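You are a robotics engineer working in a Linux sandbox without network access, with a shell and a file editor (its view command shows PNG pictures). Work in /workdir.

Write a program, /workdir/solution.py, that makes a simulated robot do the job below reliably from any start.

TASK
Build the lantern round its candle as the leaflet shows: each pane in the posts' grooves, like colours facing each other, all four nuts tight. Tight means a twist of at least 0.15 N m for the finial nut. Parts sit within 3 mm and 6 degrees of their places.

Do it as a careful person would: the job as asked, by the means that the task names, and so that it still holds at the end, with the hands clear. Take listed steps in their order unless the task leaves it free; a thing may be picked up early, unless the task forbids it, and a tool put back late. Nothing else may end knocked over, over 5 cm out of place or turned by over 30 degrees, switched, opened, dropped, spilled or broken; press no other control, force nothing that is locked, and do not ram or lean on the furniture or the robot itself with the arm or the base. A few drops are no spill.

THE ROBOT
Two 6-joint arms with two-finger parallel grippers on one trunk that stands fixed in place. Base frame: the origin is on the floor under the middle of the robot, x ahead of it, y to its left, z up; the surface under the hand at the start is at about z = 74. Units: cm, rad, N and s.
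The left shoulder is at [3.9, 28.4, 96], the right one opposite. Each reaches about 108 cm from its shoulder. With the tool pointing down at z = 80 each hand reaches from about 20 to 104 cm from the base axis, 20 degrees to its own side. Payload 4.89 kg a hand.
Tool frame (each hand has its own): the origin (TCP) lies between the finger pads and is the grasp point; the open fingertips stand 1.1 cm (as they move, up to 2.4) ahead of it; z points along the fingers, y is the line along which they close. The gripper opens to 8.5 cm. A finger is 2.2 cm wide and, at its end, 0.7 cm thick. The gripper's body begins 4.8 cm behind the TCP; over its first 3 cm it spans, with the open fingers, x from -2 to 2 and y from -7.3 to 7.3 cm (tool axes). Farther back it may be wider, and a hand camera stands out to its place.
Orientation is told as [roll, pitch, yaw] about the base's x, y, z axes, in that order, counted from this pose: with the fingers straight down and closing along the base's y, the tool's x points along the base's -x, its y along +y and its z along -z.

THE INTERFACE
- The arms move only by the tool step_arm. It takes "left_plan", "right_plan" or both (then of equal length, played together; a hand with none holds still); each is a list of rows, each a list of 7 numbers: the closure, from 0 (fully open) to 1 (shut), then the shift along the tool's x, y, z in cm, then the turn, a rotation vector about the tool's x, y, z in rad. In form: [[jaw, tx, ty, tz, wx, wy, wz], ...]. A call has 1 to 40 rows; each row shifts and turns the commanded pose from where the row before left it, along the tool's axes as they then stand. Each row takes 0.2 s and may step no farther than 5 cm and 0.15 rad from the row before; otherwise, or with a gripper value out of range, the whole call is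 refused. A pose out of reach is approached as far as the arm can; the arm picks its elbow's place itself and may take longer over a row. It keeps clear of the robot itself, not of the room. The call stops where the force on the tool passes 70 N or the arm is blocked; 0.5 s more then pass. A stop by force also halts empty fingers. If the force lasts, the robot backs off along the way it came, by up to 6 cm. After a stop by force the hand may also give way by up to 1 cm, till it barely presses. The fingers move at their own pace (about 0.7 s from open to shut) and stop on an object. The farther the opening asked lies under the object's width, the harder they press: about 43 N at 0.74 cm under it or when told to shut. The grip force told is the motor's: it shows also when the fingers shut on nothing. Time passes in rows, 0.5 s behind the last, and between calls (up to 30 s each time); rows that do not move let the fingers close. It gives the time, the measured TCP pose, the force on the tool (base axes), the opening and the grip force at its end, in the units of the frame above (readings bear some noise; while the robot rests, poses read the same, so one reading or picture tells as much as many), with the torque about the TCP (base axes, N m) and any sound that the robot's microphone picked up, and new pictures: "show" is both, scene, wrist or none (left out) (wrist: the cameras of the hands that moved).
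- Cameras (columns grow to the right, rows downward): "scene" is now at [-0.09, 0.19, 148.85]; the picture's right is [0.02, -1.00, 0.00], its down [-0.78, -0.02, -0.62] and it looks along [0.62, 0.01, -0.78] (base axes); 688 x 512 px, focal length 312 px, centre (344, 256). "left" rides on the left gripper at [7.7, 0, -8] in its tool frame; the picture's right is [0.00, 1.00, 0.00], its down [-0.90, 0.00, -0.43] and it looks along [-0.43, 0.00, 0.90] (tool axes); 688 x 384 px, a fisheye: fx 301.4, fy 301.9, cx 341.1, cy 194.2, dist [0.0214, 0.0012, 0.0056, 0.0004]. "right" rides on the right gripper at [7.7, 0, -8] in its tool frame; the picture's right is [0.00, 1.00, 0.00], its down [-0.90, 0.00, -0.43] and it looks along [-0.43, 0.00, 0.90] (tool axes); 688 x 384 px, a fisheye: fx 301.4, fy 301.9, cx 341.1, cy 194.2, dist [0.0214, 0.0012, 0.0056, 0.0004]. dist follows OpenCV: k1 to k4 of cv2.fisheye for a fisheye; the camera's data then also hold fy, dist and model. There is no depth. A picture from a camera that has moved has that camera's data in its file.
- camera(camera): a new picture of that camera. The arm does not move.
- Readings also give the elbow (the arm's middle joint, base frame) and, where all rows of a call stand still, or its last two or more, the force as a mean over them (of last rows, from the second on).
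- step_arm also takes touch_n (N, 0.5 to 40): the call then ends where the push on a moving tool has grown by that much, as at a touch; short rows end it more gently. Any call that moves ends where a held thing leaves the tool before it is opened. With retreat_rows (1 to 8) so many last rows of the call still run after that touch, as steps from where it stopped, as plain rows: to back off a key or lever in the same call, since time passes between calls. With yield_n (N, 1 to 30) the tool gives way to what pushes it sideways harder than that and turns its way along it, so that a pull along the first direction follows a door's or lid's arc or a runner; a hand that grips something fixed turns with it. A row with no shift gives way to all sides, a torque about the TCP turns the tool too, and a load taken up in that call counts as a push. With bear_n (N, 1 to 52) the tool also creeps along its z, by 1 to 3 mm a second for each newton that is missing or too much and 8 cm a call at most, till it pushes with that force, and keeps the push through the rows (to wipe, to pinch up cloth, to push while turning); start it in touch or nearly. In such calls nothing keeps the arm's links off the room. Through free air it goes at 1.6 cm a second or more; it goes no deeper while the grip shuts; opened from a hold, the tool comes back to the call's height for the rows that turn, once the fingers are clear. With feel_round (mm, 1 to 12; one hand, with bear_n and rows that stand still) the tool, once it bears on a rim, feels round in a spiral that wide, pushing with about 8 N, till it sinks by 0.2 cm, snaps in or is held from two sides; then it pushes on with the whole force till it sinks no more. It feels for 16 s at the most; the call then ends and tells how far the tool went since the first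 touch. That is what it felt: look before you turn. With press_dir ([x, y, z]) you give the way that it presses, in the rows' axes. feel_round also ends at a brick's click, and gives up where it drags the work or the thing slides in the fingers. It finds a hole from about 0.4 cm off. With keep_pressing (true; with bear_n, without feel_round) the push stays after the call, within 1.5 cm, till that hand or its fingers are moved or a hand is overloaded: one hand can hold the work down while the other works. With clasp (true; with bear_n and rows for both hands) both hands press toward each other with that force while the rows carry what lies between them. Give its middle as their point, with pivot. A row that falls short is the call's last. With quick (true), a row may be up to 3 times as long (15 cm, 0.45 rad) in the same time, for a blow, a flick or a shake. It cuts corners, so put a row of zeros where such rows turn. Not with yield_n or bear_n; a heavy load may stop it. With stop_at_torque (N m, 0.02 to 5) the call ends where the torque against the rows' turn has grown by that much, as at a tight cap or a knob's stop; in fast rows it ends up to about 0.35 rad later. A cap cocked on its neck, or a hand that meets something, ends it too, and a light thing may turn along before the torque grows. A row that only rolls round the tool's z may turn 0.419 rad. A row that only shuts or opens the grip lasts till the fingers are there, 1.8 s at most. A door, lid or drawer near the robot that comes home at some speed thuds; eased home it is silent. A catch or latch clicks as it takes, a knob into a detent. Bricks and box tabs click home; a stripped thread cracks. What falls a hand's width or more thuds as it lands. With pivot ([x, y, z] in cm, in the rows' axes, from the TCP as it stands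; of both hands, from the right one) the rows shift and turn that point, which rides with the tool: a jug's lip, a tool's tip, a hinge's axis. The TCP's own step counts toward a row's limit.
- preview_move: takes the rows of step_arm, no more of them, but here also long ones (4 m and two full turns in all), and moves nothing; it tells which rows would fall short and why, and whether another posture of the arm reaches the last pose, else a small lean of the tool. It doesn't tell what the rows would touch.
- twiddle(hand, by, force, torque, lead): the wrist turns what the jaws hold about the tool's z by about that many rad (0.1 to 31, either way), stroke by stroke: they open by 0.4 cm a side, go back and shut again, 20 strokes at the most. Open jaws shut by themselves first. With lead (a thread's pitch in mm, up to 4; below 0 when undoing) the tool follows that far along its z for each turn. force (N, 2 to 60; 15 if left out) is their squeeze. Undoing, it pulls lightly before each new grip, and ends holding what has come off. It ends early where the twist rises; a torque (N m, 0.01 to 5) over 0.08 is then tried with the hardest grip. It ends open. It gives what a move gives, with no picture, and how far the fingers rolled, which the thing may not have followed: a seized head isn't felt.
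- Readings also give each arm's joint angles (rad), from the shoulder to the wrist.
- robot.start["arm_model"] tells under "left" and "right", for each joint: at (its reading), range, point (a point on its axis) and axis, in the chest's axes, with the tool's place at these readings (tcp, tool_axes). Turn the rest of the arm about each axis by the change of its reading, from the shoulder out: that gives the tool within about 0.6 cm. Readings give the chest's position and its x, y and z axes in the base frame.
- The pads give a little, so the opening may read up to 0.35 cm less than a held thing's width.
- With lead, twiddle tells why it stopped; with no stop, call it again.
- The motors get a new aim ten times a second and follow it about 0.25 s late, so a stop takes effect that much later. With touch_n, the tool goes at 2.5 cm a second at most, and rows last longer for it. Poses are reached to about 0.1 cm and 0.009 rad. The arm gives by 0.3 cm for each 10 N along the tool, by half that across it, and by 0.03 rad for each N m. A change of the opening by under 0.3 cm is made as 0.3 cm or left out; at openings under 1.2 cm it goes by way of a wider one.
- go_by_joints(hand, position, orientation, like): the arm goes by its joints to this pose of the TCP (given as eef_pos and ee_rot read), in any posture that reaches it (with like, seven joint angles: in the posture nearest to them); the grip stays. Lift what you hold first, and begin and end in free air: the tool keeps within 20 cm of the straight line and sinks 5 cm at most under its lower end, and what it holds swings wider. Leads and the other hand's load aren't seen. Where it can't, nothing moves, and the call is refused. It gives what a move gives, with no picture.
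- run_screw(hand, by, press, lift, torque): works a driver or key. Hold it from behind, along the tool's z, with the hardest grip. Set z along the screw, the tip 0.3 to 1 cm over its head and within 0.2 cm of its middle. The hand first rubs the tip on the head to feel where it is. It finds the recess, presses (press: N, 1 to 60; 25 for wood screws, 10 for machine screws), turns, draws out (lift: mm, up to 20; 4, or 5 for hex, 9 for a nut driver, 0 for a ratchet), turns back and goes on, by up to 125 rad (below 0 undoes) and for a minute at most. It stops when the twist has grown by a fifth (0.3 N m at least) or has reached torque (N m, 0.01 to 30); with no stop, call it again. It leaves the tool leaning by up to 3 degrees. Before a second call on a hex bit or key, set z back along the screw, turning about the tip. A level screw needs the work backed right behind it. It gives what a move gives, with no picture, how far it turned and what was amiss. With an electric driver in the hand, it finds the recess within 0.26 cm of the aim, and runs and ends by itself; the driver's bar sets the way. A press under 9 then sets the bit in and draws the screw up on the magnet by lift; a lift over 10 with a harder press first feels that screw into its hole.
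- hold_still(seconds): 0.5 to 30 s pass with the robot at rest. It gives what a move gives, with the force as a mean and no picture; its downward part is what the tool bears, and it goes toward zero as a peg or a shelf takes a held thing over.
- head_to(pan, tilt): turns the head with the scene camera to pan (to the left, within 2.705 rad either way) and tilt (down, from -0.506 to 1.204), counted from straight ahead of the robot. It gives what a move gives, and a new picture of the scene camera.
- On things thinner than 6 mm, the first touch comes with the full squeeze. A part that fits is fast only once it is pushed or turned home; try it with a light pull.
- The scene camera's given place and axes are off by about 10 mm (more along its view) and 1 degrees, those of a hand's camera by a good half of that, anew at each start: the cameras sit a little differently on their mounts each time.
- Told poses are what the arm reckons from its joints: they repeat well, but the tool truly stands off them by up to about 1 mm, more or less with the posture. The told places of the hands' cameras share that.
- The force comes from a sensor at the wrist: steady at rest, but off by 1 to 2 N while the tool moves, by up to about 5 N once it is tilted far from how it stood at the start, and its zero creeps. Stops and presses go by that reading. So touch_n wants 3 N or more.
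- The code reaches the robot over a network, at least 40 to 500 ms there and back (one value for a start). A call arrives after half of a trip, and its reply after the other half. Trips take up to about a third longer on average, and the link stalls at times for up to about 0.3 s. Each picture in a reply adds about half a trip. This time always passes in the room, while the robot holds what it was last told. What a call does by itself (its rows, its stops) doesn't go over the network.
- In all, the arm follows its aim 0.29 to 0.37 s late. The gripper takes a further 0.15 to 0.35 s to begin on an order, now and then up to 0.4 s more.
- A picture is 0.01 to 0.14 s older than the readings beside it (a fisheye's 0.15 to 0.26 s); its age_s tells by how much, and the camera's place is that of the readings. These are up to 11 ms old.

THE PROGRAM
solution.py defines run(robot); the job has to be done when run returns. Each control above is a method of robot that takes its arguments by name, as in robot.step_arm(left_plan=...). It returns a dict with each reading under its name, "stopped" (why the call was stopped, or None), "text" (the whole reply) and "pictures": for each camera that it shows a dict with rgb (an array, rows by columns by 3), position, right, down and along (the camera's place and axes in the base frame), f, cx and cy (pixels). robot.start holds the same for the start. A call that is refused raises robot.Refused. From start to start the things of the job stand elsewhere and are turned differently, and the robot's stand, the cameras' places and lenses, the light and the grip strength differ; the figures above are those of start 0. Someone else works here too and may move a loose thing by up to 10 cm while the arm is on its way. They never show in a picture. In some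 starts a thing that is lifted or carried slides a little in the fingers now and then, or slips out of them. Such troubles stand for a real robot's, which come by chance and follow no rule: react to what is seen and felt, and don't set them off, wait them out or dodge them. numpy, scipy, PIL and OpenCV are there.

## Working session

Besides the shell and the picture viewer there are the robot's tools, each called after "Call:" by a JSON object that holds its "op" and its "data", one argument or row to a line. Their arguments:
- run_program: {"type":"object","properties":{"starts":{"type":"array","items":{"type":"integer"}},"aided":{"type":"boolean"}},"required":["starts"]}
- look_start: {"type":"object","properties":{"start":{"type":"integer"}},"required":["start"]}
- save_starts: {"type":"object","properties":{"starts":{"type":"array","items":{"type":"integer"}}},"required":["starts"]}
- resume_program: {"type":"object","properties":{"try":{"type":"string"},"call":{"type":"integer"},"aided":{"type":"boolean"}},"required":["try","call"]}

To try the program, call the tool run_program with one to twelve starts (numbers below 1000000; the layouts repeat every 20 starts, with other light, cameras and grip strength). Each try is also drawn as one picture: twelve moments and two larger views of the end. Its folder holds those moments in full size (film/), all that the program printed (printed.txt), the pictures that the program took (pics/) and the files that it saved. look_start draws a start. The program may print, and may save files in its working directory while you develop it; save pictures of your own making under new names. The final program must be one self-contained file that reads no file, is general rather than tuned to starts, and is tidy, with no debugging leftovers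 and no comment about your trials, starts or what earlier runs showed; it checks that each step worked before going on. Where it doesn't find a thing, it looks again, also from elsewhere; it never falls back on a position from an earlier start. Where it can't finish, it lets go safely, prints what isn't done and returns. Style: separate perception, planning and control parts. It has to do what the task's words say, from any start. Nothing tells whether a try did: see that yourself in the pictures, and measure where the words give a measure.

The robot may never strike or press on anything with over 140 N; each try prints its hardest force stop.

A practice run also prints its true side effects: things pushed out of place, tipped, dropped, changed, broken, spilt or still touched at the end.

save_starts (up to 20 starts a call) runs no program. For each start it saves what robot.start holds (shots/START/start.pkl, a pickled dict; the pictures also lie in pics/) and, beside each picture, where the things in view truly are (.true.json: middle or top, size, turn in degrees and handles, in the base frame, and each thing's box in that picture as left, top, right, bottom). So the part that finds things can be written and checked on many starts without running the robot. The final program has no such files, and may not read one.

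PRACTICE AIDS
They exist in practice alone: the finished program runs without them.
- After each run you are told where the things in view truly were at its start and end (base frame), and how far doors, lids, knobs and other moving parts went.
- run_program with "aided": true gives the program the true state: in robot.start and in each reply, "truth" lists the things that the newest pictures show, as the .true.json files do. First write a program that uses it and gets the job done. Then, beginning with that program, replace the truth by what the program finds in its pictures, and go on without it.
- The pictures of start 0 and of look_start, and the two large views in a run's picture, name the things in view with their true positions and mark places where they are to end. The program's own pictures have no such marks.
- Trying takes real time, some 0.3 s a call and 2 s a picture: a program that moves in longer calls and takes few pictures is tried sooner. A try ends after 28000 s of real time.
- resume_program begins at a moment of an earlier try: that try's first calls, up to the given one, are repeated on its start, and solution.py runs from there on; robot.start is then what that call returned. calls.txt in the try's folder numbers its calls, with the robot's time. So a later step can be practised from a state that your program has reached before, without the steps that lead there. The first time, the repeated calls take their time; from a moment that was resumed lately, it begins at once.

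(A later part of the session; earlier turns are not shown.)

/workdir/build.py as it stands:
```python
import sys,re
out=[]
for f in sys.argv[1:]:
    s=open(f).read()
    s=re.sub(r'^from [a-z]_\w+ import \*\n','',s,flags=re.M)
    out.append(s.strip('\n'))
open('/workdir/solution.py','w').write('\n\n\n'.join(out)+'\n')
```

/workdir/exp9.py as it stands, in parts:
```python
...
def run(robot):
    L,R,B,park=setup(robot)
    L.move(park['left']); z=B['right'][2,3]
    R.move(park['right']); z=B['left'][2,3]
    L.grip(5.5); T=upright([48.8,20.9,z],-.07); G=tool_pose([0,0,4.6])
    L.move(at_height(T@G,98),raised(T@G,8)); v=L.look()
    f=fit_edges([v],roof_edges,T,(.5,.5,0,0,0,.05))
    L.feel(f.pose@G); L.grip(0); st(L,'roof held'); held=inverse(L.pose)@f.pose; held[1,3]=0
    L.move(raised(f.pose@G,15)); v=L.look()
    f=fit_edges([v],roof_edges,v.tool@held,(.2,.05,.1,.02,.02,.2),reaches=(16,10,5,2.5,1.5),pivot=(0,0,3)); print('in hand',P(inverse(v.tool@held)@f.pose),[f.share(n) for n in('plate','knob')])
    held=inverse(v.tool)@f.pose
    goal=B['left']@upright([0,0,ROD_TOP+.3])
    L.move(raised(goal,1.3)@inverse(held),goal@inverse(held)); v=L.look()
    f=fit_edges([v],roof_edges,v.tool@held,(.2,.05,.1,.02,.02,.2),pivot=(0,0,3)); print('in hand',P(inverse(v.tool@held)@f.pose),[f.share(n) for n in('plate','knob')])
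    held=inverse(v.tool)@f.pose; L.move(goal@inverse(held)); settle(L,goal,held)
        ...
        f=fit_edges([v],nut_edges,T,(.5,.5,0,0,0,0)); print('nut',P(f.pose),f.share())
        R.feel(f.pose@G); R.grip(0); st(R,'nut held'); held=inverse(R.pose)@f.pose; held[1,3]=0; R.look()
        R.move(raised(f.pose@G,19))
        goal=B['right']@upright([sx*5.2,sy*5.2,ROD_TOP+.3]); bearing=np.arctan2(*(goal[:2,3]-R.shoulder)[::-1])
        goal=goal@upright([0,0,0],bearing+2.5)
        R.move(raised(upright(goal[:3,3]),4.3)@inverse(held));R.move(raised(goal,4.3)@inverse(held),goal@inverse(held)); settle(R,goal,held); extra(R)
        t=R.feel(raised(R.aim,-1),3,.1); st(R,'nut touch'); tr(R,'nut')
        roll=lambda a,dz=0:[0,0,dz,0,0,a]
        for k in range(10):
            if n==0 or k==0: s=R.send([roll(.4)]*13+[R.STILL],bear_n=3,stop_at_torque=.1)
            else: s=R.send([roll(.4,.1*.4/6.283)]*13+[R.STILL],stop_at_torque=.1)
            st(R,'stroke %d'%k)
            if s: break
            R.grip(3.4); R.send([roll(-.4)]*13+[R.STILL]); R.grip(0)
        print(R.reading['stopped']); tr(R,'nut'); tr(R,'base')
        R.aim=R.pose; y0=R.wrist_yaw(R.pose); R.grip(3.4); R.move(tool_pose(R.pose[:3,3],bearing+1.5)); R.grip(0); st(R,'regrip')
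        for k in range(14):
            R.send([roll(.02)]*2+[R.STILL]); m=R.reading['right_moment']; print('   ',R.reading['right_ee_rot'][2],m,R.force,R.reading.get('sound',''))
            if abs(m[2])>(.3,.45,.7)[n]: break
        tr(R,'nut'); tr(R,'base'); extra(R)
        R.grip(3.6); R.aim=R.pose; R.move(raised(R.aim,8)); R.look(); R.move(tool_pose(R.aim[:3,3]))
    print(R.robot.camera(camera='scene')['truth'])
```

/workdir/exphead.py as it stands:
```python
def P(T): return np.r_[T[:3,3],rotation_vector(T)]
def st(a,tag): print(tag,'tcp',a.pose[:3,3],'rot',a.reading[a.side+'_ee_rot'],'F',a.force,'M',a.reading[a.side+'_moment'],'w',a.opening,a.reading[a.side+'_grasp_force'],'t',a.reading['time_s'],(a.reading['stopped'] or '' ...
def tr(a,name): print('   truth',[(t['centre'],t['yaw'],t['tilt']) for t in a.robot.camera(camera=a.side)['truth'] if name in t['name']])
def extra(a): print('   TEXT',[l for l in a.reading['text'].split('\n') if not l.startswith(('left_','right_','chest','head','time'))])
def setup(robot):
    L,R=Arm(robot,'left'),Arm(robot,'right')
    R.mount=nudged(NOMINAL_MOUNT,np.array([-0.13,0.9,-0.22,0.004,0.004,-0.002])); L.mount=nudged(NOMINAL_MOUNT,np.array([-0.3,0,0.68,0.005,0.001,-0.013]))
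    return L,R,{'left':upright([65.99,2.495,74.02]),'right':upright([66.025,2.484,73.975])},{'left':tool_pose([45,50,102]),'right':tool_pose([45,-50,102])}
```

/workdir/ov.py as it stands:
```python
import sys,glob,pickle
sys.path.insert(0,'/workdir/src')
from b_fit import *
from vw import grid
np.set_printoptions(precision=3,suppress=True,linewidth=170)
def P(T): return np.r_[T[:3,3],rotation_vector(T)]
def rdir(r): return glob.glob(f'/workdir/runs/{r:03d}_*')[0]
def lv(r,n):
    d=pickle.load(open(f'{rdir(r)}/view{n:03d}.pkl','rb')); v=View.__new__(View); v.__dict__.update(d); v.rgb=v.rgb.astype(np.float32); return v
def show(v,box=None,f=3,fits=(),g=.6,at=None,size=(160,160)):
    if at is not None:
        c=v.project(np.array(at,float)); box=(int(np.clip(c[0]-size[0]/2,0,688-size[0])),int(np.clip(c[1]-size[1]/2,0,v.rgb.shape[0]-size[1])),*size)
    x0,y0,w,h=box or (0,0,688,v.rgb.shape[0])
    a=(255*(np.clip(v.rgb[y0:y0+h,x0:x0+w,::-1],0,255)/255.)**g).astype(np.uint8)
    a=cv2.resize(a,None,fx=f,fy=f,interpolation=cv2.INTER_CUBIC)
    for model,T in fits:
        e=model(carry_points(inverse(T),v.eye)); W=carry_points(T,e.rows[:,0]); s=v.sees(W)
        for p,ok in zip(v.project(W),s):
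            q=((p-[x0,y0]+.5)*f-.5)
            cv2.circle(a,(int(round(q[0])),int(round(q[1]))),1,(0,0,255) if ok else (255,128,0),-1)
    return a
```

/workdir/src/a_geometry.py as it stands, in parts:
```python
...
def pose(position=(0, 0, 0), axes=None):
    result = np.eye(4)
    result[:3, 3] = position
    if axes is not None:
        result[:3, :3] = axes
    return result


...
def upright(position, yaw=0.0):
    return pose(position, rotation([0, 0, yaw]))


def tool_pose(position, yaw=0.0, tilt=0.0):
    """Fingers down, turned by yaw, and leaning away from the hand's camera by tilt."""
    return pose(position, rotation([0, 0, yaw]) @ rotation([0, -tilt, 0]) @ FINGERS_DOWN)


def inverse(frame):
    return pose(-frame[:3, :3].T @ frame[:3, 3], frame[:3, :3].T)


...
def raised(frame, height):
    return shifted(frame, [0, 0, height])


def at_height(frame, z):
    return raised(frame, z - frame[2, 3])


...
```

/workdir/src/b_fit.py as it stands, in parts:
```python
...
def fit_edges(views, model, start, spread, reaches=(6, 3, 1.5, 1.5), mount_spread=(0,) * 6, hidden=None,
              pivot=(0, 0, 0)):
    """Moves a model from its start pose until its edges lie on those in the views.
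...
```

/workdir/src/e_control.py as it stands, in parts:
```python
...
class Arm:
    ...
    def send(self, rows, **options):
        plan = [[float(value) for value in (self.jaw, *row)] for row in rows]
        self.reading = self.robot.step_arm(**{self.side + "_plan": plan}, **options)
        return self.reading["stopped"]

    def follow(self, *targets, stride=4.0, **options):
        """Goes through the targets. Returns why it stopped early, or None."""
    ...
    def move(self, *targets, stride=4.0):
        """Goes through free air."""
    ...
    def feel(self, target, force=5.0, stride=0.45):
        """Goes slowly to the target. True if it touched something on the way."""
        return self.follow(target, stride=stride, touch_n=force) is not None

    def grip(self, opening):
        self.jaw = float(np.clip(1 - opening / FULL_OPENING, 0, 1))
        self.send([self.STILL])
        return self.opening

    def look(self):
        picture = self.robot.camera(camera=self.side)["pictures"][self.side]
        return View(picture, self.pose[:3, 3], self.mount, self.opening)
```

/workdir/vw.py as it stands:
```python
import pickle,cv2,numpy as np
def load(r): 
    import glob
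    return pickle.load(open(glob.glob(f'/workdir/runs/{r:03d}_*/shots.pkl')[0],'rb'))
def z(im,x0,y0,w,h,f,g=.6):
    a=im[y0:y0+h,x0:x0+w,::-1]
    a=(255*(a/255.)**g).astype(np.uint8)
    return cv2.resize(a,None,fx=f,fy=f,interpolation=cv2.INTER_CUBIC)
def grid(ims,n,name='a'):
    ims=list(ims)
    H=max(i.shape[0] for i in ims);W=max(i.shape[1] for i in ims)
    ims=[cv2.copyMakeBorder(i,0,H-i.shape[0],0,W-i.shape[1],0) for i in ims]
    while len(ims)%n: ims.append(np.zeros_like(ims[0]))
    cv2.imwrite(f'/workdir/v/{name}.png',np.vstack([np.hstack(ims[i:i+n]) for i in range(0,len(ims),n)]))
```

```bash
cd /workdir && grep -v "view\|TEXT" runs/012_start4/printed.txt | cut -c1-200; python -c "
from ov import *
V=[lv(12,n) for n in (0,1,3,5,23,25,31,33)]
grid([show(v,(144,30,400,250),2) for v in V],2)
"
```

```text
roof held 4.6 tcp [48.75 20.9  78.68] rot [-0.002, 0.002, -0.077] F [-0.4   0.02  0.52] M [-0.1, 0.08, -0.06] w 3.58 41.9 t 339.1 
lifted tcp [48.82 20.88 90.7 ] rot [-0.004, 0.002, -0.077] F [-0.3   0.09 -2.54] M [0.02, -0.05, -0.01] w 3.58 42.1 t 343.5 
in hand [ 0.006  0.008 -0.011  0.012  0.002  0.001] [0.9651162790697675, 0.2631578947368421]
down tcp [48.79 20.88 78.67] rot [-0.004, 0.002, -0.077] F [-2.53  1.02 10.1 ] M [0.31, 0.01, 0.06] w 3.58 42.2 t 347.8 stopped in row 6 (left hand): the force 
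roof held 4.6 tcp [48.78 20.83 78.71] rot [-0.002, 0.0, -0.077] F [-0.54 -0.21  0.73] M [0.07, -0.2, -0.04] w 3.58 42.4 t 359.4 
lifted tcp [48.75 20.84 90.74] rot [-0.002, 0.002, -0.077] F [-0.62 -0.37 -2.61] M [0.05, -0.06, -0.01] w 3.58 42.2 t 362.0 
in hand [ 0.031 -0.004 -0.03  -0.001 -0.     0.   ] [0.9651162790697675, 0.11764705882352941]
down tcp [48.77 20.86 78.72] rot [-0.002, 0.002, -0.075] F [-0.2 -0.2 -2.8] M [0.03, -0.03, 0.0] w 3.58 42.7 t 366.2 stopped in row 5 (left hand): the force 
roof held 4.6 tcp [48.76 20.82 78.69] rot [-0.002, 0.002, -0.075] F [-0.36  0.36  0.74] M [-0.26, 0.11, -0.01] w 3.58 42.6 t 377.1 
lifted tcp [48.77 20.83 90.66] rot [-0.002, 0.002, -0.077] F [-0.62  0.25 -2.24] M [0.0, -0.06, 0.0] w 3.58 42.5 t 379.7 
in hand [ 0.002  0.006 -0.017  0.     0.     0.002] [0.9651162790697675, 0.17647058823529413]
down tcp [48.79 20.85 78.67] rot [-0.002, 0.002, -0.077] F [-0.4  0.1 -0.9] M [-0.01, -0.05, 0.01] w 3.58 42.9 t 383.9 stopped in row 5 (left hand): the force 
roof held 4.0 tcp [48.78 20.86 78.12] rot [-0.002, 0.002, -0.077] F [-0.21 -0.45  0.78] M [-0.01, -0.26, -0.03] w 3.58 42.9 t 395.5 
lifted tcp [48.78 20.85 90.11] rot [-0.002, 0.002, -0.077] F [-0.14  0.21 -2.19] M [-0.02, 0.0, 0.0] w 3.58 43.0 t 398.1 
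in hand [-0.007 -0.021 -0.028  0.003  0.001  0.001] [0.9761904761904762, 0.0]
down tcp [48.77 20.83 78.12] rot [-0.002, 0.002, -0.077] F [-0.4  0.3 -1.8] M [-0.04, -0.05, 0.0] w 3.58 42.9 t 402.4 stopped in row 5 (left hand): the force 
roof held 4.0 tcp [48.76 20.91 78.12] rot [-0.002, 0.002, -0.075] F [-1.39  0.    1.19] M [0.03, -0.13, 0.01] w 3.58 42.7 t 413.9 
lifted tcp [48.77 20.88 90.11] rot [-0.002, 0.002, -0.075] F [-0.78  0.62 -2.57] M [-0.11, -0.11, -0.01] w 3.58 42.7 t 416.5 
in hand [-0.004  0.053 -0.05   0.008  0.     0.001] [0.9761904761904762, 0.15789473684210525]
down tcp [48.8  20.9  78.14] rot [-0.002, 0.004, -0.075] F [-0.8  0.  -1.6] M [0.0, -0.1, 0.0] w 3.58 42.9 t 420.8 stopped in row 5 (left hand): the force 
roof held 5.3 tcp [48.82 20.88 79.42] rot [-0.002, 0.004, -0.073] F [-0.16  0.12  0.56] M [-0.44, -0.05, -0.1] w 3.58 42.3 t 432.5 
lifted tcp [48.77 20.87 91.4 ] rot [-0.002, 0.004, -0.075] F [-0.2  -0.01 -2.16] M [0.03, 0.01, 0.0] w 3.58 42.3 t 435.1 
in hand [ 0.019  0.001 -0.02  -0.007  0.     0.002] [0.9555555555555556, 0.13333333333333333]
down tcp [48.81 20.87 79.41] rot [-0.002, -0.002, -0.075] F [-0.3  0.3 -1.6] M [-0.04, -0.05, 0.01] w 3.58 42.2 t 439.3 stopped in row 5 (left hand): the force 
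roof held 5.3 tcp [48.79 20.96 79.42] rot [-0.002, -0.002, -0.075] F [-0.72  0.34  0.62] M [-0.01, -0.09, 0.02] w 3.58 42.8 t 450.7 
lifted tcp [48.74 20.93 91.39] rot [-0.002, -0.002, -0.073] F [-0.57  0.37 -2.03] M [-0.05, -0.03, 0.0] w 3.58 42.8 t 453.3 
in hand [ 0.027  0.058 -0.     0.016 -0.001  0.001] [0.9550561797752809, 0.3888888888888889]
down tcp [48.81 20.94 79.4 ] rot [-0.002, -0.002, -0.075] F [ 0.   0.  -1.8] M [0.0, -0.01, 0.0] w 3.58 42.6 t 457.5 stopped in row 5 (left hand): the force 
roof held 4.6 tcp [48.78 20.86 78.69] rot [-0.002, -0.002, -0.073] F [-0.15 -0.14  0.96] M [0.19, -0.06, -0.01] w 3.58 41.8 t 469.1 
lifted tcp [48.79 20.85 89.23] rot [-0.002, 0.0, -0.073] F [ 0.1 -0.4 -0.8] M [0.07, 0.01, -0.02] w 0.0 26.2 t 470.9 stopped in row 5 (left hand): the held t
```

View /workdir/v/a.png

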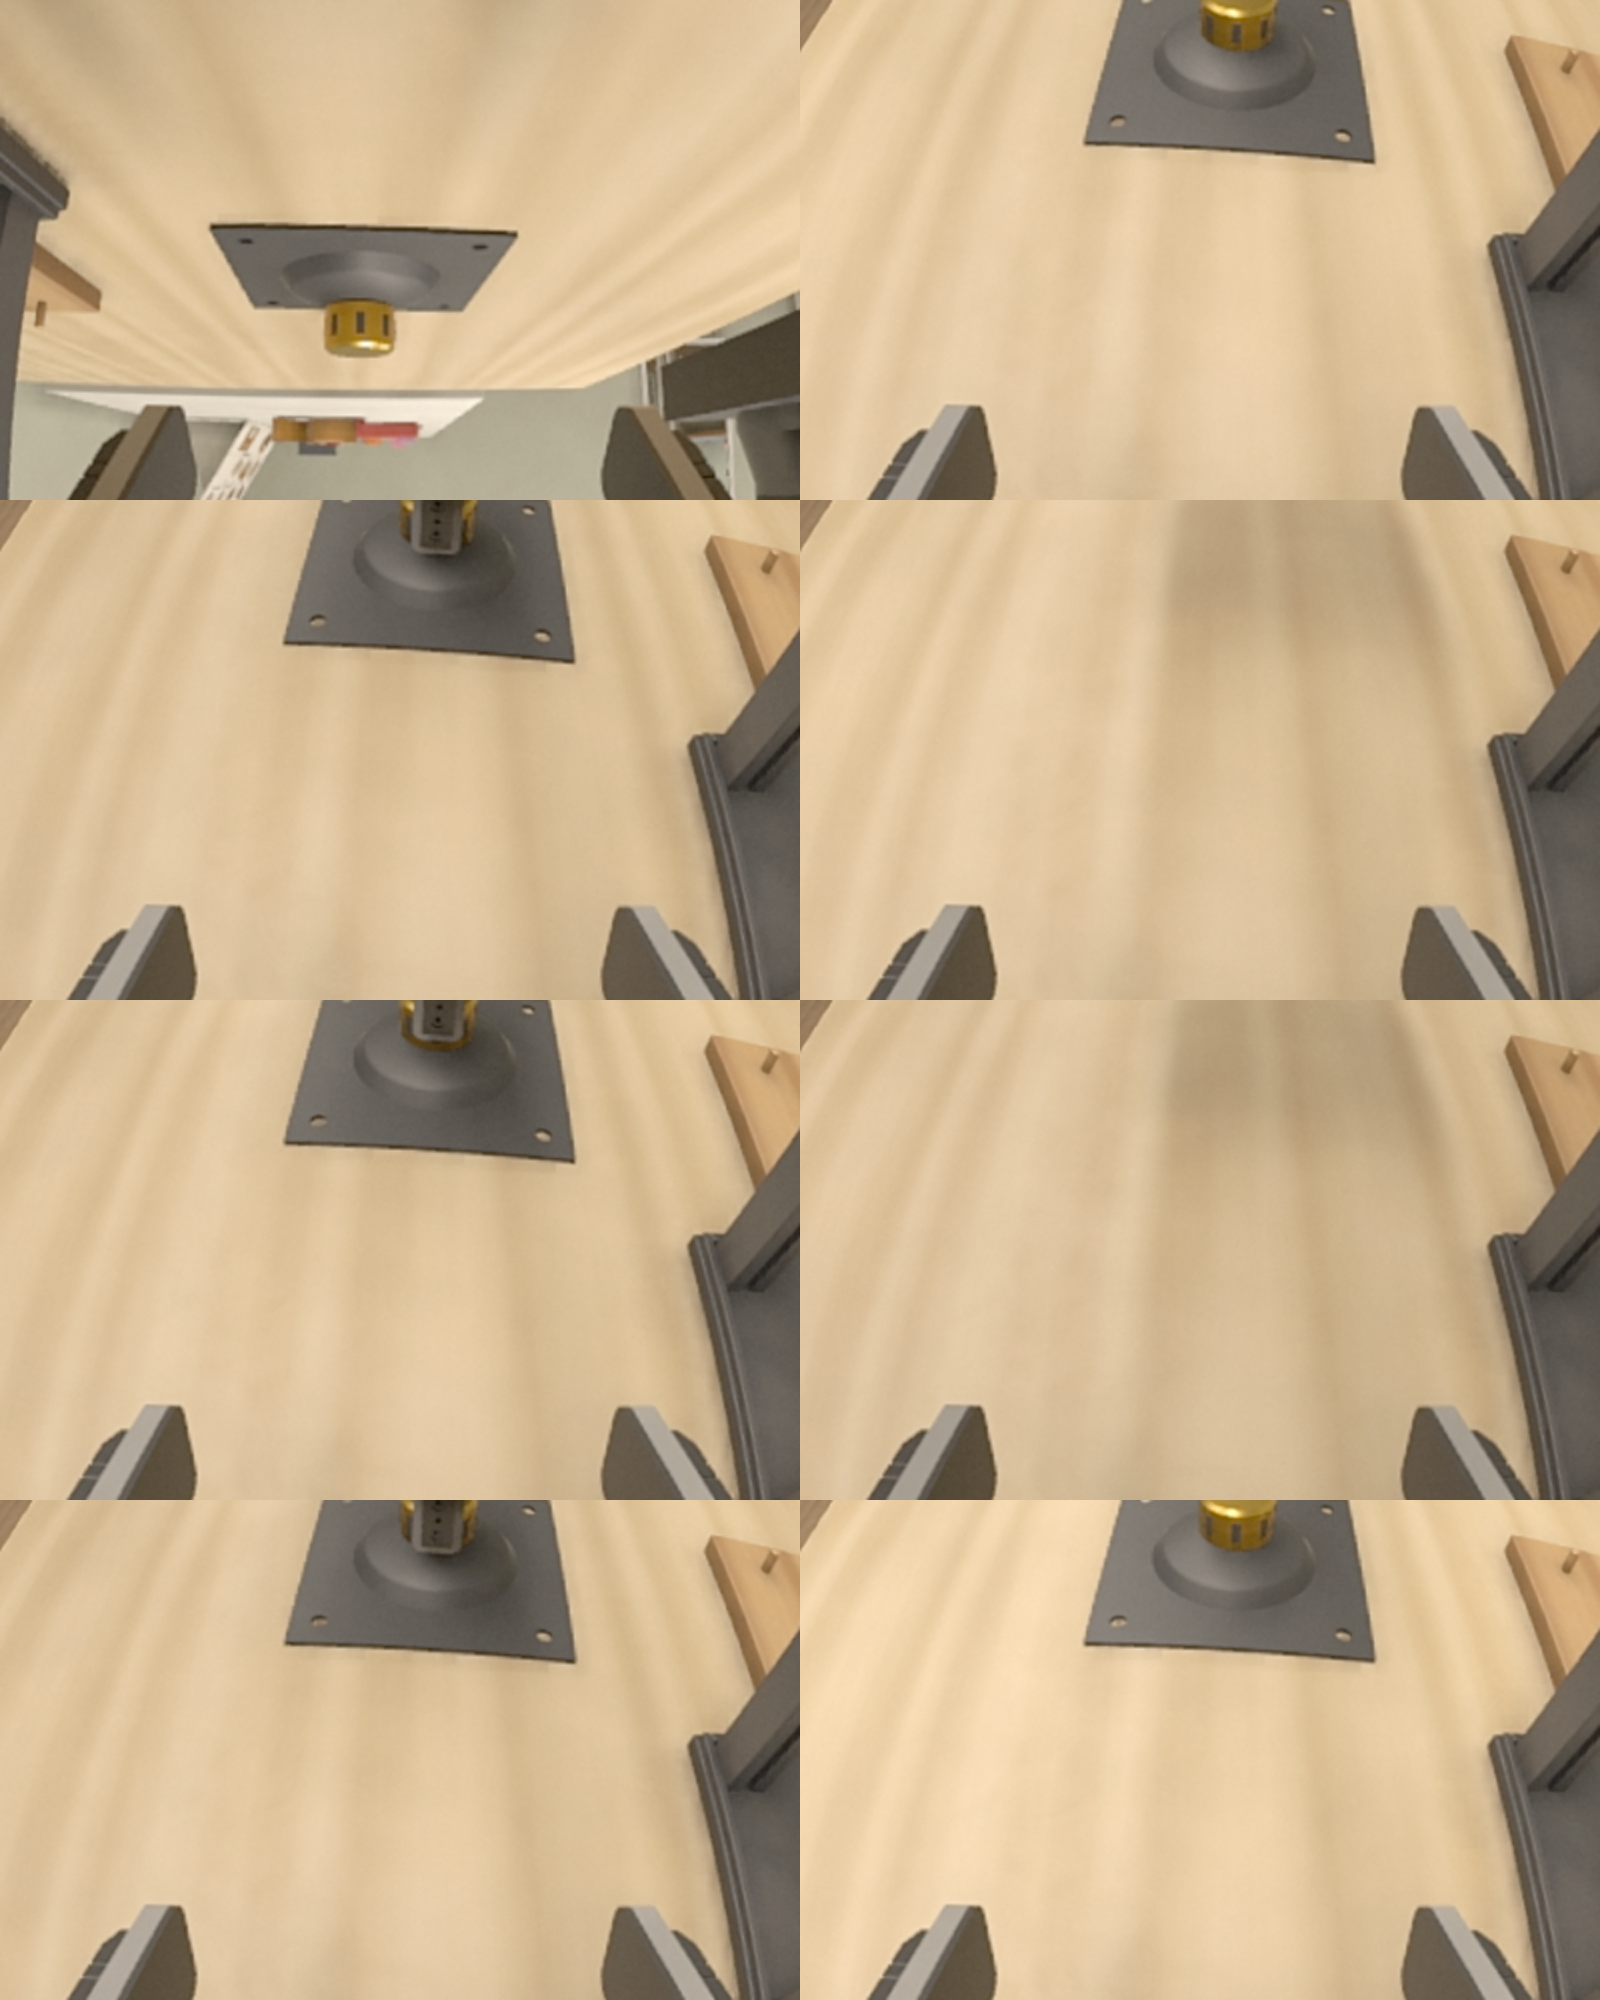

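```bash
cd /workdir && python - <<'EOF'
s=open('exp9.py').read()
a=s.index("    L.grip(5.5); T=upright([48.8"); b=s.index("; v=L.look()\n    f=fit_edges([v],roof_edges,v.tool@held")
s=s[:a]+"""    T=upright([48.8,20.9,z],-.07); G=tool_pose([0,0,4.4])
    while True:
        L.grip(5.5); L.move(at_height(T@G,98),raised(T@G,8)); v=L.look()
        f=fit_edges([v],roof_edges,T,(.5,.5,0,0,0,.05))
        L.feel(f.pose@G); L.grip(0); st(L,'roof held'); held=inverse(L.pose)@f.pose; held[1,3]=0
        if not L.follow(raised(f.pose@G,15)): break
    pass"""+s[b:]
open('exp9.py','w').write(s)
EOF
python build.py src/a_geometry.py src/b_fit.py src/e_control.py dbg.py exphead.py exp9.py
```

```text
(no output)
```

Call:
{"op": "resume_program", "data": {
  "try": "007_start4",
  "call": 156,
  "aided": true
}}

```text
start 4: the program ran to its end; ended at 721 s after 214 calls; force stops 0; side effects: none; picture: runs/013_start4/film.png
truly, at the start (base frame, cm): lantern candle middle [55.6, -33.1, 76.9], turned -29.0 degrees; grooved post middle [67.4, 20.9, 80.9], turned -94.0 degrees; grooved post middle [66.9, 14.3, 80.9], turned -94.0 degrees; grooved post middle [73.9, 20.4, 80.9], turned -94.0 degrees; grooved post middle [73.5, 13.9, 80.9], turned -94.0 degrees; amber pane middle [75.8, -9.6, 80.2], turned 6.0 degrees; violet pane middle [77.0, -21.5, 80.2], turned 6.0 degrees; amber pane middle [76.2, -13.5, 80.2], turned 6.0 degrees; violet pane middle [76.6, -17.5, 80.2], turned 6.0 degrees; lantern roof middle [48.8, 20.9, 76.1], turned -4.0 degrees; finial nut middle [66.6, -12.1, 75.1], turned -30.0 degrees; finial nut middle [54.1, -12.7, 75.1], turned -108.0 degrees; finial nut middle [69.1, -32.4, 75.1], turned -145.0 degrees; finial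 nut middle [47.8, -13.1, 75.1], turned -46.0 degrees; peg board middle [70.4, 17.4, 75.5], turned -94.0 degrees; lantern base middle [66.0, 2.5, 80.7], turned -90.0 degrees
truly, at the end (base frame, cm): lantern candle middle [66.0, 2.5, 78.1], turned -31.0 degrees; grooved post middle [60.8, 7.6, 80.7], turned -90.0 degrees; grooved post middle [60.9, -2.7, 80.7], turned 0.0 degrees; amber pane middle [75.8, -9.6, 80.2], turned 6.0 degrees; violet pane middle [77.0, -21.5, 80.2], turned 6.0 degrees; amber pane middle [76.2, -13.5, 80.2], turned 6.0 degrees; violet pane middle [76.6, -17.5, 80.2], turned 6.0 degrees; lantern roof middle [66.1, 2.5, 88.3], turned 1.0 degrees; finial nut middle [60.8, 7.7, 87.7], turned 29.0 degrees; finial nut middle [60.8, -2.7, 87.9], turned -81.0 degrees; finial nut middle [69.1, -32.4, 75.1], turned -145.0 degrees; finial nut middle [71.2, -2.7, 87.7], turned 76.0 degrees; lantern base middle [66.0, 2.5, 80.7], turned -90.0 degrees; peg board middle [70.4, 17.4, 75.5], turned -94.0 degrees; pane rack middle [76.4, -15.5, 75.7], turned -84.0 degrees; leaflet middle [94.5, -2.1, 87.3], turned -90.0 degrees
   1.719 [-0.05, -0.1, 0.01] [-0.6  0.4 -0.7] 
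    1.678 [-0.03, 0.01, 0.04] [ 0.1  0.2 -1.3] 
   truth [([60.8, 7.7, 87.7], 29.0, 0), ([60.8, -2.7, 87.9], -81.0, 0), ([69.1, -32.4, 75.1], -145.0, 0), ([71.2, -2.7, 87.7], 76.0, 0)]
   truth [([66.0, 2.5, 80.7], -90.0, 0)]
   TEXT ["right joints allow a turn about the tool's z of: [4.189, -1.92]"]
   [view 12 t=716 run]
[{'name': 'lantern candle', 'centre': [66.0, 2.5, 78.1], 'size': [4.4, 4.4, 5.8], 'yaw': -31.0, 'tilt': 0, 'foot_top_z': [75.2, 81.0]}, {'name': 'grooved post', 'centre': [60.8, 7.6, 80.7], 'size': [2.0, 2.0, 11.0], 'yaw': -90.0, 'tilt': 0, 'foot_top_z': [75.2, 86.2]}, {'name': 'grooved post', 'centre': [60.9, -2.7, 80.7], 'size': [2.0, 2.0, 11.0], 'yaw': 0.0, 'tilt': 0, 'foot_top_z': [75.2, 86.2]}, {'name': 'amber pane', 'centre': [75.8, -9.6, 80.2], 'size': [9.0, 0.3, 10.8], 'yaw': 6.0, 'tilt': 0, 'foot_top_z': [74.8, 85.6]}, {'name': 'violet pane', 'centre': [77.0, -21.5, 80.2], 'size': [9.0, 0.3, 10.8], 'yaw': 6.0, 'tilt': 0, 'foot_top_z': [74.8, 85.6]}, {'name': 'amber pane', 'centre': [76.2, -13.5, 80.2], 'size': [9.0, 0.3, 10.8], 'yaw': 6.0, 'tilt': 0, 'foot_top_z': [74.8, 85.6]}, {'name': 'violet pane', 'centre': [76.6, -17.5, 80.2], 'size': [9.0, 0.3, 10.8], 'yaw': 6.0, 'tilt': 0, 'foot_top_z': [74.8, 85.6]}, {'name': 'lantern roof', 'centre': [66.1, 2.5, 88.3], 'size': [13.2, 13.2, 4.2], 'yaw': 1.0, 'tilt': 0, 'foot_top_z': [86.2, 90.4]}, {'name': 'finial nut', 'centre': [60.8, 7.7, 87.7], 'size': [2.6, 2.6, 2.2], 'yaw': 29.0, 'tilt': 0, 'foot_top_z': [86.6, 88.8]}, {'name': 'finial nut', 'centre': [60.8, -2.7, 87.9], 'size': [2.6, 2.6, 2.2], 'yaw': -81.0, 'tilt': 0, 'foot_top_z': [86.8, 89.0]}, {'name': 'finial nut', 'centre': [69.1, -32.4, 75.1], 'size': [2.6, 2.6, 2.2], 'yaw': -145.0, 'tilt': 0, 'foot_top_z': [74.0, 76.2]}, {'name': 'finial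 nut', 'centre': [71.2, -2.7, 87.7], 'size': [2.6, 2.6, 2.2], 'yaw': 76.0, 'tilt': 0, 'foot_top_z': [86.6, 88.8]}, {'name': 'lantern base', 'centre': [66.0, 2.5, 80.7], 'size': [13.8, 13.8, 13.4], 'yaw': -90.0, 'tilt': 0, 'foot_top_z': [74.0, 87.4]}, {'name': 'peg board', 'centre': [70.4, 17.4, 75.5], 'size': [12.0, 12.0, 3.0], 'yaw': -94.0, 'tilt': 0, 'foot_top_z': [74.0, 77.0]}, {'name': 'pane rack', 'centre': [76.4, -15.5, 75.7], 'size': [16.0, 10.0, 3.4], 'yaw': -84.0, 'tilt': 0, 'foot_top_z': [74.0, 77.4]}, {'name': 'leaflet', 'centre': [94.5, -2.1, 87.3], 'size': [42.0, 19.3, 26.5], 'yaw': -90.0, 'tilt': 0, 'foot_top_z': [74.0, 100.5]}]
```

```bash
cd /workdir && grep -v "\[view" runs/013_start4/printed.txt | cut -c1-200 | head -130
```

```text
roof held tcp [48.82 20.88 78.47] rot [0.004, -0.004, -0.077] F [-0.61 -0.09  1.03] M [0.2, -0.16, 0.07] w 3.58 42.6 t 321.9 
in hand [ 0.026 -0.025 -0.031  0.014  0.     0.001] [0.9411764705882353, 0.3157894736842105]
in hand [ 0.023 -0.005 -0.323  0.004 -0.003  0.082] [0.735632183908046, 0.4]
   settle 2 [-0.041  0.001  0.017 -0.002 -0.002 -0.002]
enter tcp [65.98  2.55 91.03] rot [0.0, -0.002, -0.089] F [-1.65 -0.36  5.91] M [-0.03, -0.15, -0.01] w 3.55 41.9 t 337.4 stopped in row 16 (left hand): the force
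   truth [([66.0, 2.6, 88.3], 0.0, 0)]
   truth [([66.0, 2.5, 80.7], -90.0, 0)]
nut [ 54.205 -12.677  73.975   0.      0.      0.   ] 0.7
nut held tcp [ 54.1  -12.72  76.57] rot [0.002, 0.002, 0.0] F [-0.19 -0.21 -0.12] M [0.04, -0.04, 0.01] w 2.4 43.0 t 358.3 
   settle 2 [ 0.066 -0.04  -0.02   0.001 -0.002 -0.005]
   TEXT ["right joints allow a turn about the tool's z of: [5.76, -0.349]"]
nut touch tcp [60.84 -2.72 89.68] rot [0.003, -0.002, 3.117] F [-1.5 -1.  -0.9] M [-0.01, -0.02, 0.01] w 2.4 42.9 t 376.4 stopped in row 8 (right hand): the force
   truth [([66.6, -12.1, 75.1], -30.0, 0), ([60.8, -2.7, 88.2], 66.0, 0), ([69.1, -32.4, 75.1], -145.0, 0), ([47.8, -13.1, 75.1], -46.0, 0)]
stroke 0 tcp [60.82 -2.67 89.59] rot [0.002, 0.0, -2.077] F [-4.4 -1.2  3.6] M [-0.02, 0.01, 0.02] w 2.4 43.2 t 380.6 
stroke 1 tcp [60.84 -2.64 89.32] rot [0.0, 0.002, -2.082] F [-2.4  1.3  3.5] M [0.01, 0.02, 0.02] w 2.59 42.5 t 391.9 
stroke 2 tcp [60.78 -2.69 89.08] rot [-0.002, 0.0, -2.079] F [-4.4 -0.9  2. ] M [-0.09, -0.07, 0.02] w 2.4 42.9 t 402.7 
stroke 3 tcp [60.83 -2.61 88.93] rot [0.002, 0.002, -2.08] F [-3.5  2.1  1.8] M [-0.06, -0.02, 0.02] w 2.56 43.0 t 413.6 
stroke 4 tcp [60.91 -2.77 88.79] rot [0.0, 0.0, 2.843] F [ 0.7 -0.5  0.1] M [-0.09, 0.05, -0.11] w 2.56 43.0 t 421.8 stopped in row 3 (right hand): the torqu
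stopped in row 3 (right hand): the torque grew by the amount asked; the commanded pose is now the measured one
   truth [([66.6, -12.1, 75.1], -30.0, 0), ([60.8, -2.7, 87.9], -50.0, 0), ([69.1, -32.4, 75.1], -145.0, 0), ([47.8, -13.1, 75.1], -46.0, 0)]
   truth [([66.0, 2.5, 80.7], -90.0, 0)]
regrip tcp [60.86 -2.8  88.81] rot [0.002, 0.002, 2.122] F [-1.42 -1.27 -0.54] M [-0.02, 0.12, 0.0] w 2.56 42.6 t 429.4 
    2.08 [0.07, -0.06, 0.02] [-3.8 -3.4 -0.2] 
    2.042 [0.01, -0.07, 0.03] [-3.5 -3.1 -0.1] 
    2.0 [0.05, -0.11, 0.02] [-3.5 -3.4 -0.7] 
    1.965 [0.03, -0.01, 0.04] [-3.2 -3.4  0.5] 
    1.925 [0.08, -0.05, 0.06] [-3.5 -3.6  0.3] 
    1.882 [-0.16, -0.04, 0.09] [-3.4 -3.2  0.1] 
    1.843 [-0.07, 0.04, 0.09] [-2.8 -2.9  0.3] 
    1.804 [-0.01, 0.0, 0.08] [-3.  -3.   0.6] 
    1.766 [-0.06, -0.01, 0.1] [-2.9 -2.7  0. ] 
    1.724 [-0.04, -0.08, 0.08] [-3.8 -2.9 -0.8] 
    1.682 [0.06, -0.01, 0.1] [-3.2 -3.5 -0.5] 
    1.639 [-0.04, 0.01, 0.1] [-3.  -2.9 -0.2] 
    1.601 [0.01, -0.08, 0.09] [-3.5 -3.1 -0.1] 
    1.562 [-0.07, 0.03, 0.1] [-2.8 -2.4 -0.7] 
   truth [([66.6, -12.1, 75.1], -30.0, 0), ([60.8, -2.7, 87.9], -82.0, 0), ([69.1, -32.4, 75.1], -145.0, 0), ([47.8, -13.1, 75.1], -46.0, 0)]
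   truth [([66.0, 2.5, 80.7], -90.0, 0)]
   TEXT ["right joints allow a turn about the tool's z of: [4.189, -1.92]"]
nut [ 47.861 -13.124  73.975   0.      0.      0.   ] 0.75
nut held tcp [ 47.75 -13.09  76.61] rot [0.004, -0.003, 0.0] F [ 0.02 -0.12 -0.4 ] M [-0.01, -0.02, 0.02] w 2.59 42.7 t 470.0 
   settle 0 [ 0.025  0.027  0.05  -0.004  0.003  0.004]
   TEXT ["right joints allow a turn about the tool's z of: [5.585, -0.349]"]
nut touch tcp [71.26 -2.73 89.66] rot [0.002, -0.004, 3.044] F [-0.7 -0.1 -0.8] M [0.02, -0.02, 0.0] w 2.59 43.0 t 487.6 stopped in row 10 (right hand): the forc
   truth [([66.6, -12.1, 75.1], -30.0, 0), ([60.8, -2.7, 87.9], -81.0, 0), ([69.1, -32.4, 75.1], -145.0, 0), ([71.2, -2.7, 88.2], 128.0, 0)]
stroke 0 tcp [71.24 -2.72 89.57] rot [-0.002, -0.003, -2.152] F [-3.7 -0.5  3.9] M [-0.06, 0.09, 0.03] w 2.59 43.2 t 492.2 
stroke 1 tcp [71.33 -2.64 89.34] rot [-0.002, 0.002, -2.159] F [-2.5  2.3  1. ] M [-0.06, -0.01, 0.02] w 2.4 42.4 t 503.3 
stroke 2 tcp [71.3  -2.66 89.22] rot [-0.002, 0.0, -2.156] F [-1.9  1.3  0.7] M [0.06, 0.05, 0.0] w 2.56 43.0 t 513.4 
stroke 3 tcp [71.28 -2.66 89.07] rot [-0.002, -0.004, -2.157] F [-2.4  2.4 -1. ] M [0.03, -0.03, 0.03] w 2.56 42.9 t 523.8 
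stroke 4 tcp [71.29 -2.66 88.94] rot [0.0, 0.002, -2.157] F [-1.7  2.7  1. ] M [-0.1, 0.01, 0.02] w 2.4 43.3 t 534.5 
stroke 5 tcp [71.3  -2.68 88.85] rot [0.0, 0.0, -2.157] F [-2.6  2.5  1.2] M [-0.11, -0.16, 0.03] w 2.56 42.5 t 544.3 
stroke 6 tcp [71.35 -2.82 88.81] rot [0.002, 0.0, 2.407] F [ 1.2 -0.3 -0.1] M [0.0, 0.06, 0.06] w 2.53 42.7 t 552.0 stopped in row 4 (right hand): the torqu
stopped in row 4 (right hand): the torque grew by the amount asked; the commanded pose is now the measured one
   truth [([66.6, -12.1, 75.1], -30.0, 0), ([60.8, -2.7, 87.9], -81.0, 0), ([69.1, -32.4, 75.1], -145.0, 0), ([71.2, -2.7, 87.7], 108.0, 0)]
   truth [([66.0, 2.5, 80.7], -90.0, 0)]
regrip tcp [71.33 -2.84 88.82] rot [0.002, 0.0, 2.044] F [-0.86 -0.33 -0.89] M [-0.04, 0.07, 0.02] w 2.56 42.7 t 558.9 
    2.004 [-0.08, -0.03, 0.03] [-1.5 -2.6 -0.9] 
    1.962 [-0.03, -0.11, 0.02] [-5.  -3.3 -0.7] 
    1.924 [0.08, 0.01, 0.03] [-4.4 -4.2 -0.9] 
    1.887 [0.06, 0.03, 0.03] [-4.1 -3.9 -0.5] 
    1.846 [0.0, -0.07, 0.03] [-4.7 -3.3 -1. ] 
    1.807 [0.02, -0.03, 0.02] [-4.4 -3.3 -1.1] 
    1.763 [0.05, -0.08, 0.02] [-5.  -3.7 -0.2] 
    1.722 [0.06, 0.0, 0.02] [-4.6 -3.8 -0.2] 
    1.681 [0.06, -0.05, 0.02] [-4.4 -4.2 -0.4] 
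    1.64 [0.01, 0.01, 0.03] [-4.3 -3.6 -0.5] 
    1.604 [0.01, -0.06, 0.02] [-4.9 -3.5 -0.5] 
    1.564 [0.04, -0.03, 0.02] [-4.8 -3.8 -0.3] 
    1.524 [0.04, 0.05, 0.03] [-4.3 -3.5 -0.3] 
    1.483 [-0.01, -0.02, 0.02] [-4.3 -3.4 -0.7] 
   truth [([66.6, -12.1, 75.1], -30.0, 0), ([60.9, -2.7, 87.9], -81.0, 0), ([69.1, -32.4, 75.1], -145.0, 0), ([71.3, -2.7, 87.7], 77.0, 0)]
   truth [([66.1, 2.5, 80.7], -90.0, 0)]
   TEXT ["right joints allow a turn about the tool's z of: [4.189, -1.92]"]
nut [ 66.648 -12.096  73.975   0.      0.      0.   ] 0.6333333333333333
nut held tcp [ 66.63 -12.06  76.61] rot [0.0, -0.003, 0.005] F [ 0.18 -0.24 -0.54] M [0.02, 0.02, 0.01] w 2.53 42.5 t 599.7 
   settle 2 [ 0.05  -0.056 -0.01  -0.002  0.007 -0.   ]
   TEXT ["right joints allow a turn about the tool's z of: [5.76, -0.349]"]
nut touch tcp [60.79  7.68 89.78] rot [0.002, 0.004, -3.042] F [-0.7 -0.4 -1.7] M [0.02, -0.09, -0.01] w 2.43 42.8 t 620.0 stopped in row 8 (right hand): the force
   truth [([60.9, 7.7, 88.5], 161.0, 0), ([60.8, -2.7, 87.9], -81.0, 0), ([69.1, -32.4, 75.1], -145.0, 0), ([71.2, -2.7, 87.7], 76.0, 0)]
stroke 0 tcp [60.82  7.59 89.61] rot [0.004, -0.005, -1.96] F [-1.6 -3.3  1.6] M [-0.01, -0.01, 0.03] w 2.4 42.5 t 625.2 
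stroke 1 tcp [60.84  7.65 89.38] rot [0.003, -0.004, -1.964] F [ 3.  -0.1  0.8] M [0.05, 0.04, 0.01] w 2.56 42.4 t 635.7 
stroke 2 tcp [60.84  7.66 89.3 ] rot [0.002, -0.002, -1.962] F [3.5 0.1 1.4] M [0.1, 0.12, 0.02] w 2.56 42.6 t 645.9 
stroke 3 tcp [60.81  7.63 89.1 ] rot [0.002, -0.004, -1.963] F [ 2.5 -3.   1.4] M [0.04, 0.02, 0.02] w 2.4 43.0 t 656.0 
stroke 4 tcp [60.82  7.64 89.03] rot [0.004, -0.002, -1.964] F [1.5 0.  2. ] M [-0.01, 0.08, 0.03] w 2.56 42.1 t 666.5 
stroke 5 tcp [60.82  7.66 88.86] rot [0.0, -0.005, -1.96] F [ 3.9  0.3 -0.9] M [0.05, 0.07, 0.03] w 2.56 43.0 t 676.5 
stroke 6 tcp [60.84  7.73 88.8 ] rot [0.0, -0.002, 1.351] F [0.2 0.  0.1] M [-0.02, 0.0, 0.02] w 2.4 42.9 t 684.9 stopped in row 7 (right hand): the torqu
stopped in row 7 (right hand): the torque grew by the amount asked; the commanded pose is now the measured one
   truth [([60.8, 7.7, 87.7], 57.0, 0), ([60.8, -2.7, 87.9], -81.0, 0), ([69.1, -32.4, 75.1], -145.0, 0), ([71.2, -2.7, 87.7], 77.0, 0)]
   truth [([66.0, 2.5, 80.7], -90.0, 0)]
regrip tcp [60.81  7.7  88.81] rot [-0.005, 0.005, 2.238] F [-0.72 -0.49 -0.85] M [-0.04, 0.0, -0.01] w 2.4 42.9 t 692.7 
    2.197 [-0.01, -0.02, 0.02] [-0.2  0.1 -1.1] 
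    2.157 [0.01, 0.01, 0.02] [ 0.2  0.  -1. ] 
    2.117 [-0.01, -0.04, 0.01] [-0.1  0.2 -1.1] 
    2.079 [-0.04, -0.01, 0.0] [ 0.   0.3 -0.6] 
    2.036 [-0.1, 0.05, 0.02] [ 0.3  0.6 -1. ] 
    1.995 [-0.01, 0.01, 0.02] [ 0.1  0.  -1.2] 
    1.953 [-0.02, 0.03, 0.03] [ 0.4  0.2 -1.1] 
    1.913 [-0.06, -0.03, 0.02] [-0.1  0.4 -0.4] 
    1.873 [-0.03, -0.03, 0.01] [ 0.   0.2 -0.8] 
    1.836 [-0.05, -0.07, 0.01] [-0.5  0.3 -0.5] 
    1.796 [-0.07, 0.0, 0.02] [ 0.1  0.4 -0.8] 
    1.756 [0.0, -0.07, 0.01] [-0.3  0.  -1.2] 
    1.719 [-0.05, -0.1, 0.01] [-0.6  0.4 -0.7] 
    1.678 [-0.03, 0.01, 0.04] [ 0.1  0.2 -1.3] 
   truth [([60.8, 7.7, 87.7], 29.0, 0), ([60.8, -2.7, 87.9], -81.0, 0), ([69.1, -32.4, 75.1], -145.0, 0), ([71.2, -2.7, 87.7], 76.0, 0)]
   truth [([66.0, 2.5, 80.7], -90.0, 0)]
   TEXT ["right joints allow a turn about the tool's z of: [4.189, -1.92]"]
[{'name': 'lantern candle', 'centre': [66.0, 2.5, 78.1], 'size': [4.4, 4.4, 5.8], 'yaw': -31.0, 'tilt': 0, 'foot_top_z': [75.2, 81.0]}, {'name': 'grooved post', 'centre': [60.8, 7.6, 80.7], 'size': [2
```

```bash
cd /workdir && python - <<'EOF'
s=open('exp9.py').read()
a=s.index("        for k in range(10):"); b=s.index("        R.grip(3.6); R.aim=R.pose")
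s=s[:a]+"""        home=upright(goal[:3,3])@inverse(pose((0,0,0)))
        top=tool_pose([*goal[:2,3],z+12.5+2.65],bearing+2.5)
        for k in range(12):
            if k==0: s=R.send([roll(.4)]*13+[R.STILL],bear_n=3,stop_at_torque=.12)
            else:
                sp=.4 if k<6 or n==2 else .15
                s=R.send([roll(sp,.1*sp/6.283)]*int(5.21/sp)+[R.STILL],stop_at_torque=.12)
            st(R,'stroke %d'%k); R.aim=R.pose
            if s: break
            R.grip(3.4); R.send([roll(-.4)]*13+[R.STILL]); R.aim=R.pose; R.follow(top); R.grip(0)
        print(R.reading['stopped']); extra(R); tr(R,'nut'); tr(R,'base')
        R.grip(3.4); R.move(tool_pose(top[:3,3],bearing+1.5)); R.grip(0); st(R,'regrip')
        for k in range((14,24,14)[n]):
            R.send([roll(.025)]*2+[R.STILL]); m=R.reading['right_moment']; print('   ',R.reading['right_ee_rot'][2],m,R.force,R.opening,[l for l in R.reading['text'].split('\\n') if 'sound' in l or 'hear' in l])
            if k%3==2: tr(R,'base')
            if abs(m[2])>(.3,1.2,.45)[n]: break
        tr(R,'nut'); tr(R,'base'); extra(R)
"""+s[b:]
s=s.replace("    print(R.robot.camera(camera='scene')['truth'])\n","")
open('exp11.py','w').write(s)
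EOF
python build.py src/a_geometry.py src/b_fit.py src/e_control.py dbg.py exphead.py exp11.py
```

```text
(no output)
```

Call:
{"op": "resume_program", "data": {
  "try": "007_start4",
  "call": 156,
  "aided": true
}}

```text
start 4: the program ran to its end; ended at 813 s after 266 calls; force stops 0; side effects: none; picture: runs/014_start4/film.png
truly, at the start (base frame, cm): lantern candle middle [55.6, -33.1, 76.9], turned -29.0 degrees; grooved post middle [67.4, 20.9, 80.9], turned -94.0 degrees; grooved post middle [66.9, 14.3, 80.9], turned -94.0 degrees; grooved post middle [73.9, 20.4, 80.9], turned -94.0 degrees; grooved post middle [73.5, 13.9, 80.9], turned -94.0 degrees; amber pane middle [75.8, -9.6, 80.2], turned 6.0 degrees; violet pane middle [77.0, -21.5, 80.2], turned 6.0 degrees; amber pane middle [76.2, -13.5, 80.2], turned 6.0 degrees; violet pane middle [76.6, -17.5, 80.2], turned 6.0 degrees; lantern roof middle [48.8, 20.9, 76.1], turned -4.0 degrees; finial nut middle [66.6, -12.1, 75.1], turned -30.0 degrees; finial nut middle [54.1, -12.7, 75.1], turned -108.0 degrees; finial nut middle [69.1, -32.4, 75.1], turned -145.0 degrees; finial nut middle [47.8, -13.1, 75.1], turned -46.0 degrees; peg board middle [70.4, 17.4, 75.5], turned -94.0 degrees; lantern base middle [66.0, 2.5, 80.7], turned -90.0 degrees
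truly, at the end (base frame, cm): lantern candle middle [66.0, 2.5, 78.1], turned -31.0 degrees; grooved post middle [60.8, 7.6, 80.7], turned -90.0 degrees; grooved post middle [60.9, -2.7, 80.7], turned 0.0 degrees; amber pane middle [75.8, -9.6, 80.2], turned 6.0 degrees; violet pane middle [77.0, -21.5, 80.2], turned 6.0 degrees; amber pane middle [76.2, -13.5, 80.2], turned 6.0 degrees; violet pane middle [76.6, -17.5, 80.2], turned 6.0 degrees; lantern roof middle [66.0, 2.5, 88.3], turned -1.0 degrees; finial nut middle [60.8, 7.7, 87.6], turned 114.0 degrees; finial nut middle [60.8, -2.7, 87.6], turned 40.0 degrees; finial nut middle [69.1, -32.4, 75.1], turned -145.0 degrees; finial nut middle [71.2, -2.7, 87.6], turned 88.0 degrees; lantern base middle [66.0, 2.5, 80.7], turned -90.0 degrees; peg board middle [70.4, 17.4, 75.5], turned -94.0 degrees; pane rack middle [76.4, -15.5, 75.7], turned -84.0 degrees; leaflet middle [94.5, -2.1, 87.3], turned -90.0 degrees
 0.0, -1.967] F [-0.8 -3.1  1. ] M [-0.04, 0.0, 0.02] w 2.4 43.0 t 722.1 
stroke 3 tcp [60.82  7.66 89.08] rot [0.0, 0.0, -1.97] F [ 0.5 -0.3  1.7] M [-0.02, 0.02, 0.02] w 2.56 42.4 t 733.5 
stroke 4 tcp [60.84  7.67 89.06] rot [0.0, 0.002, -1.964] F [ 0.4  0.1 -1.1] M [-0.02, 0.04, 0.03] w 2.56 43.0 t 745.0 
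stroke 5 tcp [60.86  7.69 89.03] rot [0.0, -0.002, -1.962] F [ 0.6 -0.2 -0.5] M [0.01, 0.0, 0.01] w 2.4 43.1 t 756.5 
stroke 6 tcp [60.82  7.69 89.07] rot [0.002, 0.002, -1.965] F [ 0.3 -0.4  2.3] M [0.01, 0.03, 0.03] w 2.59 42.6 t 768.2 
stroke 7 tcp [60.83  7.64 89.15] rot [0.0, 0.0, 1.356] F [ 0.   0.2 -0.5] M [0.01, -0.07, -0.12] w 2.4 42.9 t 778.4 stopped in row 6 (right hand): the torqu
stopped in row 6 (right hand): the torque grew by the amount asked; the commanded pose is now the measured one
   TEXT ["right joints allow a turn about the tool's z of: [3.84, -2.094]", 'stopped in row 6 (right hand): the torque grew by the amount asked; the commanded pose is now the measured one']
   truth [([60.8, 7.7, 87.6], 145.0, 0), ([60.8, -2.7, 87.6], 40.0, 0), ([69.1, -32.4, 75.1], -145.0, 0), ([71.2, -2.7, 87.6], 88.0, 0)]
   truth [([66.0, 2.5, 80.7], -90.0, 0)]
regrip tcp [60.84  7.64 89.17] rot [0.002, 0.0, 2.248] F [ 0.19  0.62 -0.76] M [-0.11, 0.03, -0.03] w 2.5 42.5 t 784.8 
    2.194 [-0.04, 0.07, -0.1] [-0.6 -2.7 -0.6] 2.43 []
    2.154 [-0.03, 0.05, 0.09] [ 0.2 -0.1 -0.4] 2.4 []
    2.105 [0.0, -0.02, 0.13] [-0.5 -0.5 -0.1] 2.4 []
   truth [([66.0, 2.5, 80.7], -90.0, 0)]
    2.056 [-0.02, -0.03, 0.14] [ 0.8  0.6 -1.2] 2.4 []
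    2.004 [-0.07, 0.0, 0.2] [ 0.5  0.  -1.1] 2.4 []
    1.957 [0.09, 0.07, 0.18] [ 0.7 -0.5 -0.6] 2.4 []
   truth [([66.0, 2.5, 80.7], -90.0, 0)]
    1.91 [0.01, -0.01, 0.21] [ 0.3  0.5 -1.1] 2.4 []
    1.859 [0.02, -0.11, 0.25] [-0.8 -0.6 -0.1] 2.4 []
    1.806 [0.0, -0.06, 0.28] [ 0.5 -0.6 -0.9] 2.4 []
   truth [([66.0, 2.5, 80.7], -90.0, 0)]
    1.761 [-0.04, -0.05, 0.34] [-0.4 -0.6 -0.3] 2.4 []
    1.711 [0.02, -0.05, 0.4] [-0.2 -0.2 -0.8] 2.4 []
    1.663 [-0.01, 0.23, 0.41] [ 0.9  0.4 -0.6] 2.4 []
   truth [([66.0, 2.5, 80.7], -90.0, 0)]
    1.614 [-0.01, 0.25, 0.4] [ 1.   0.4 -0.6] 2.43 []
    1.569 [-0.08, 0.08, 0.53] [-0.4 -0.2  0.2] 2.43 []
   truth [([60.8, 7.7, 87.6], 114.0, 0), ([60.8, -2.7, 87.6], 40.0, 0), ([69.1, -32.4, 75.1], -145.0, 0), ([71.2, -2.7, 87.6], 88.0, 0)]
   truth [([66.0, 2.5, 80.7], -90.0, 0)]
   TEXT ["right joints allow a turn about the tool's z of: [4.014, -1.92]"]
   [view 12 t=809 run]
```

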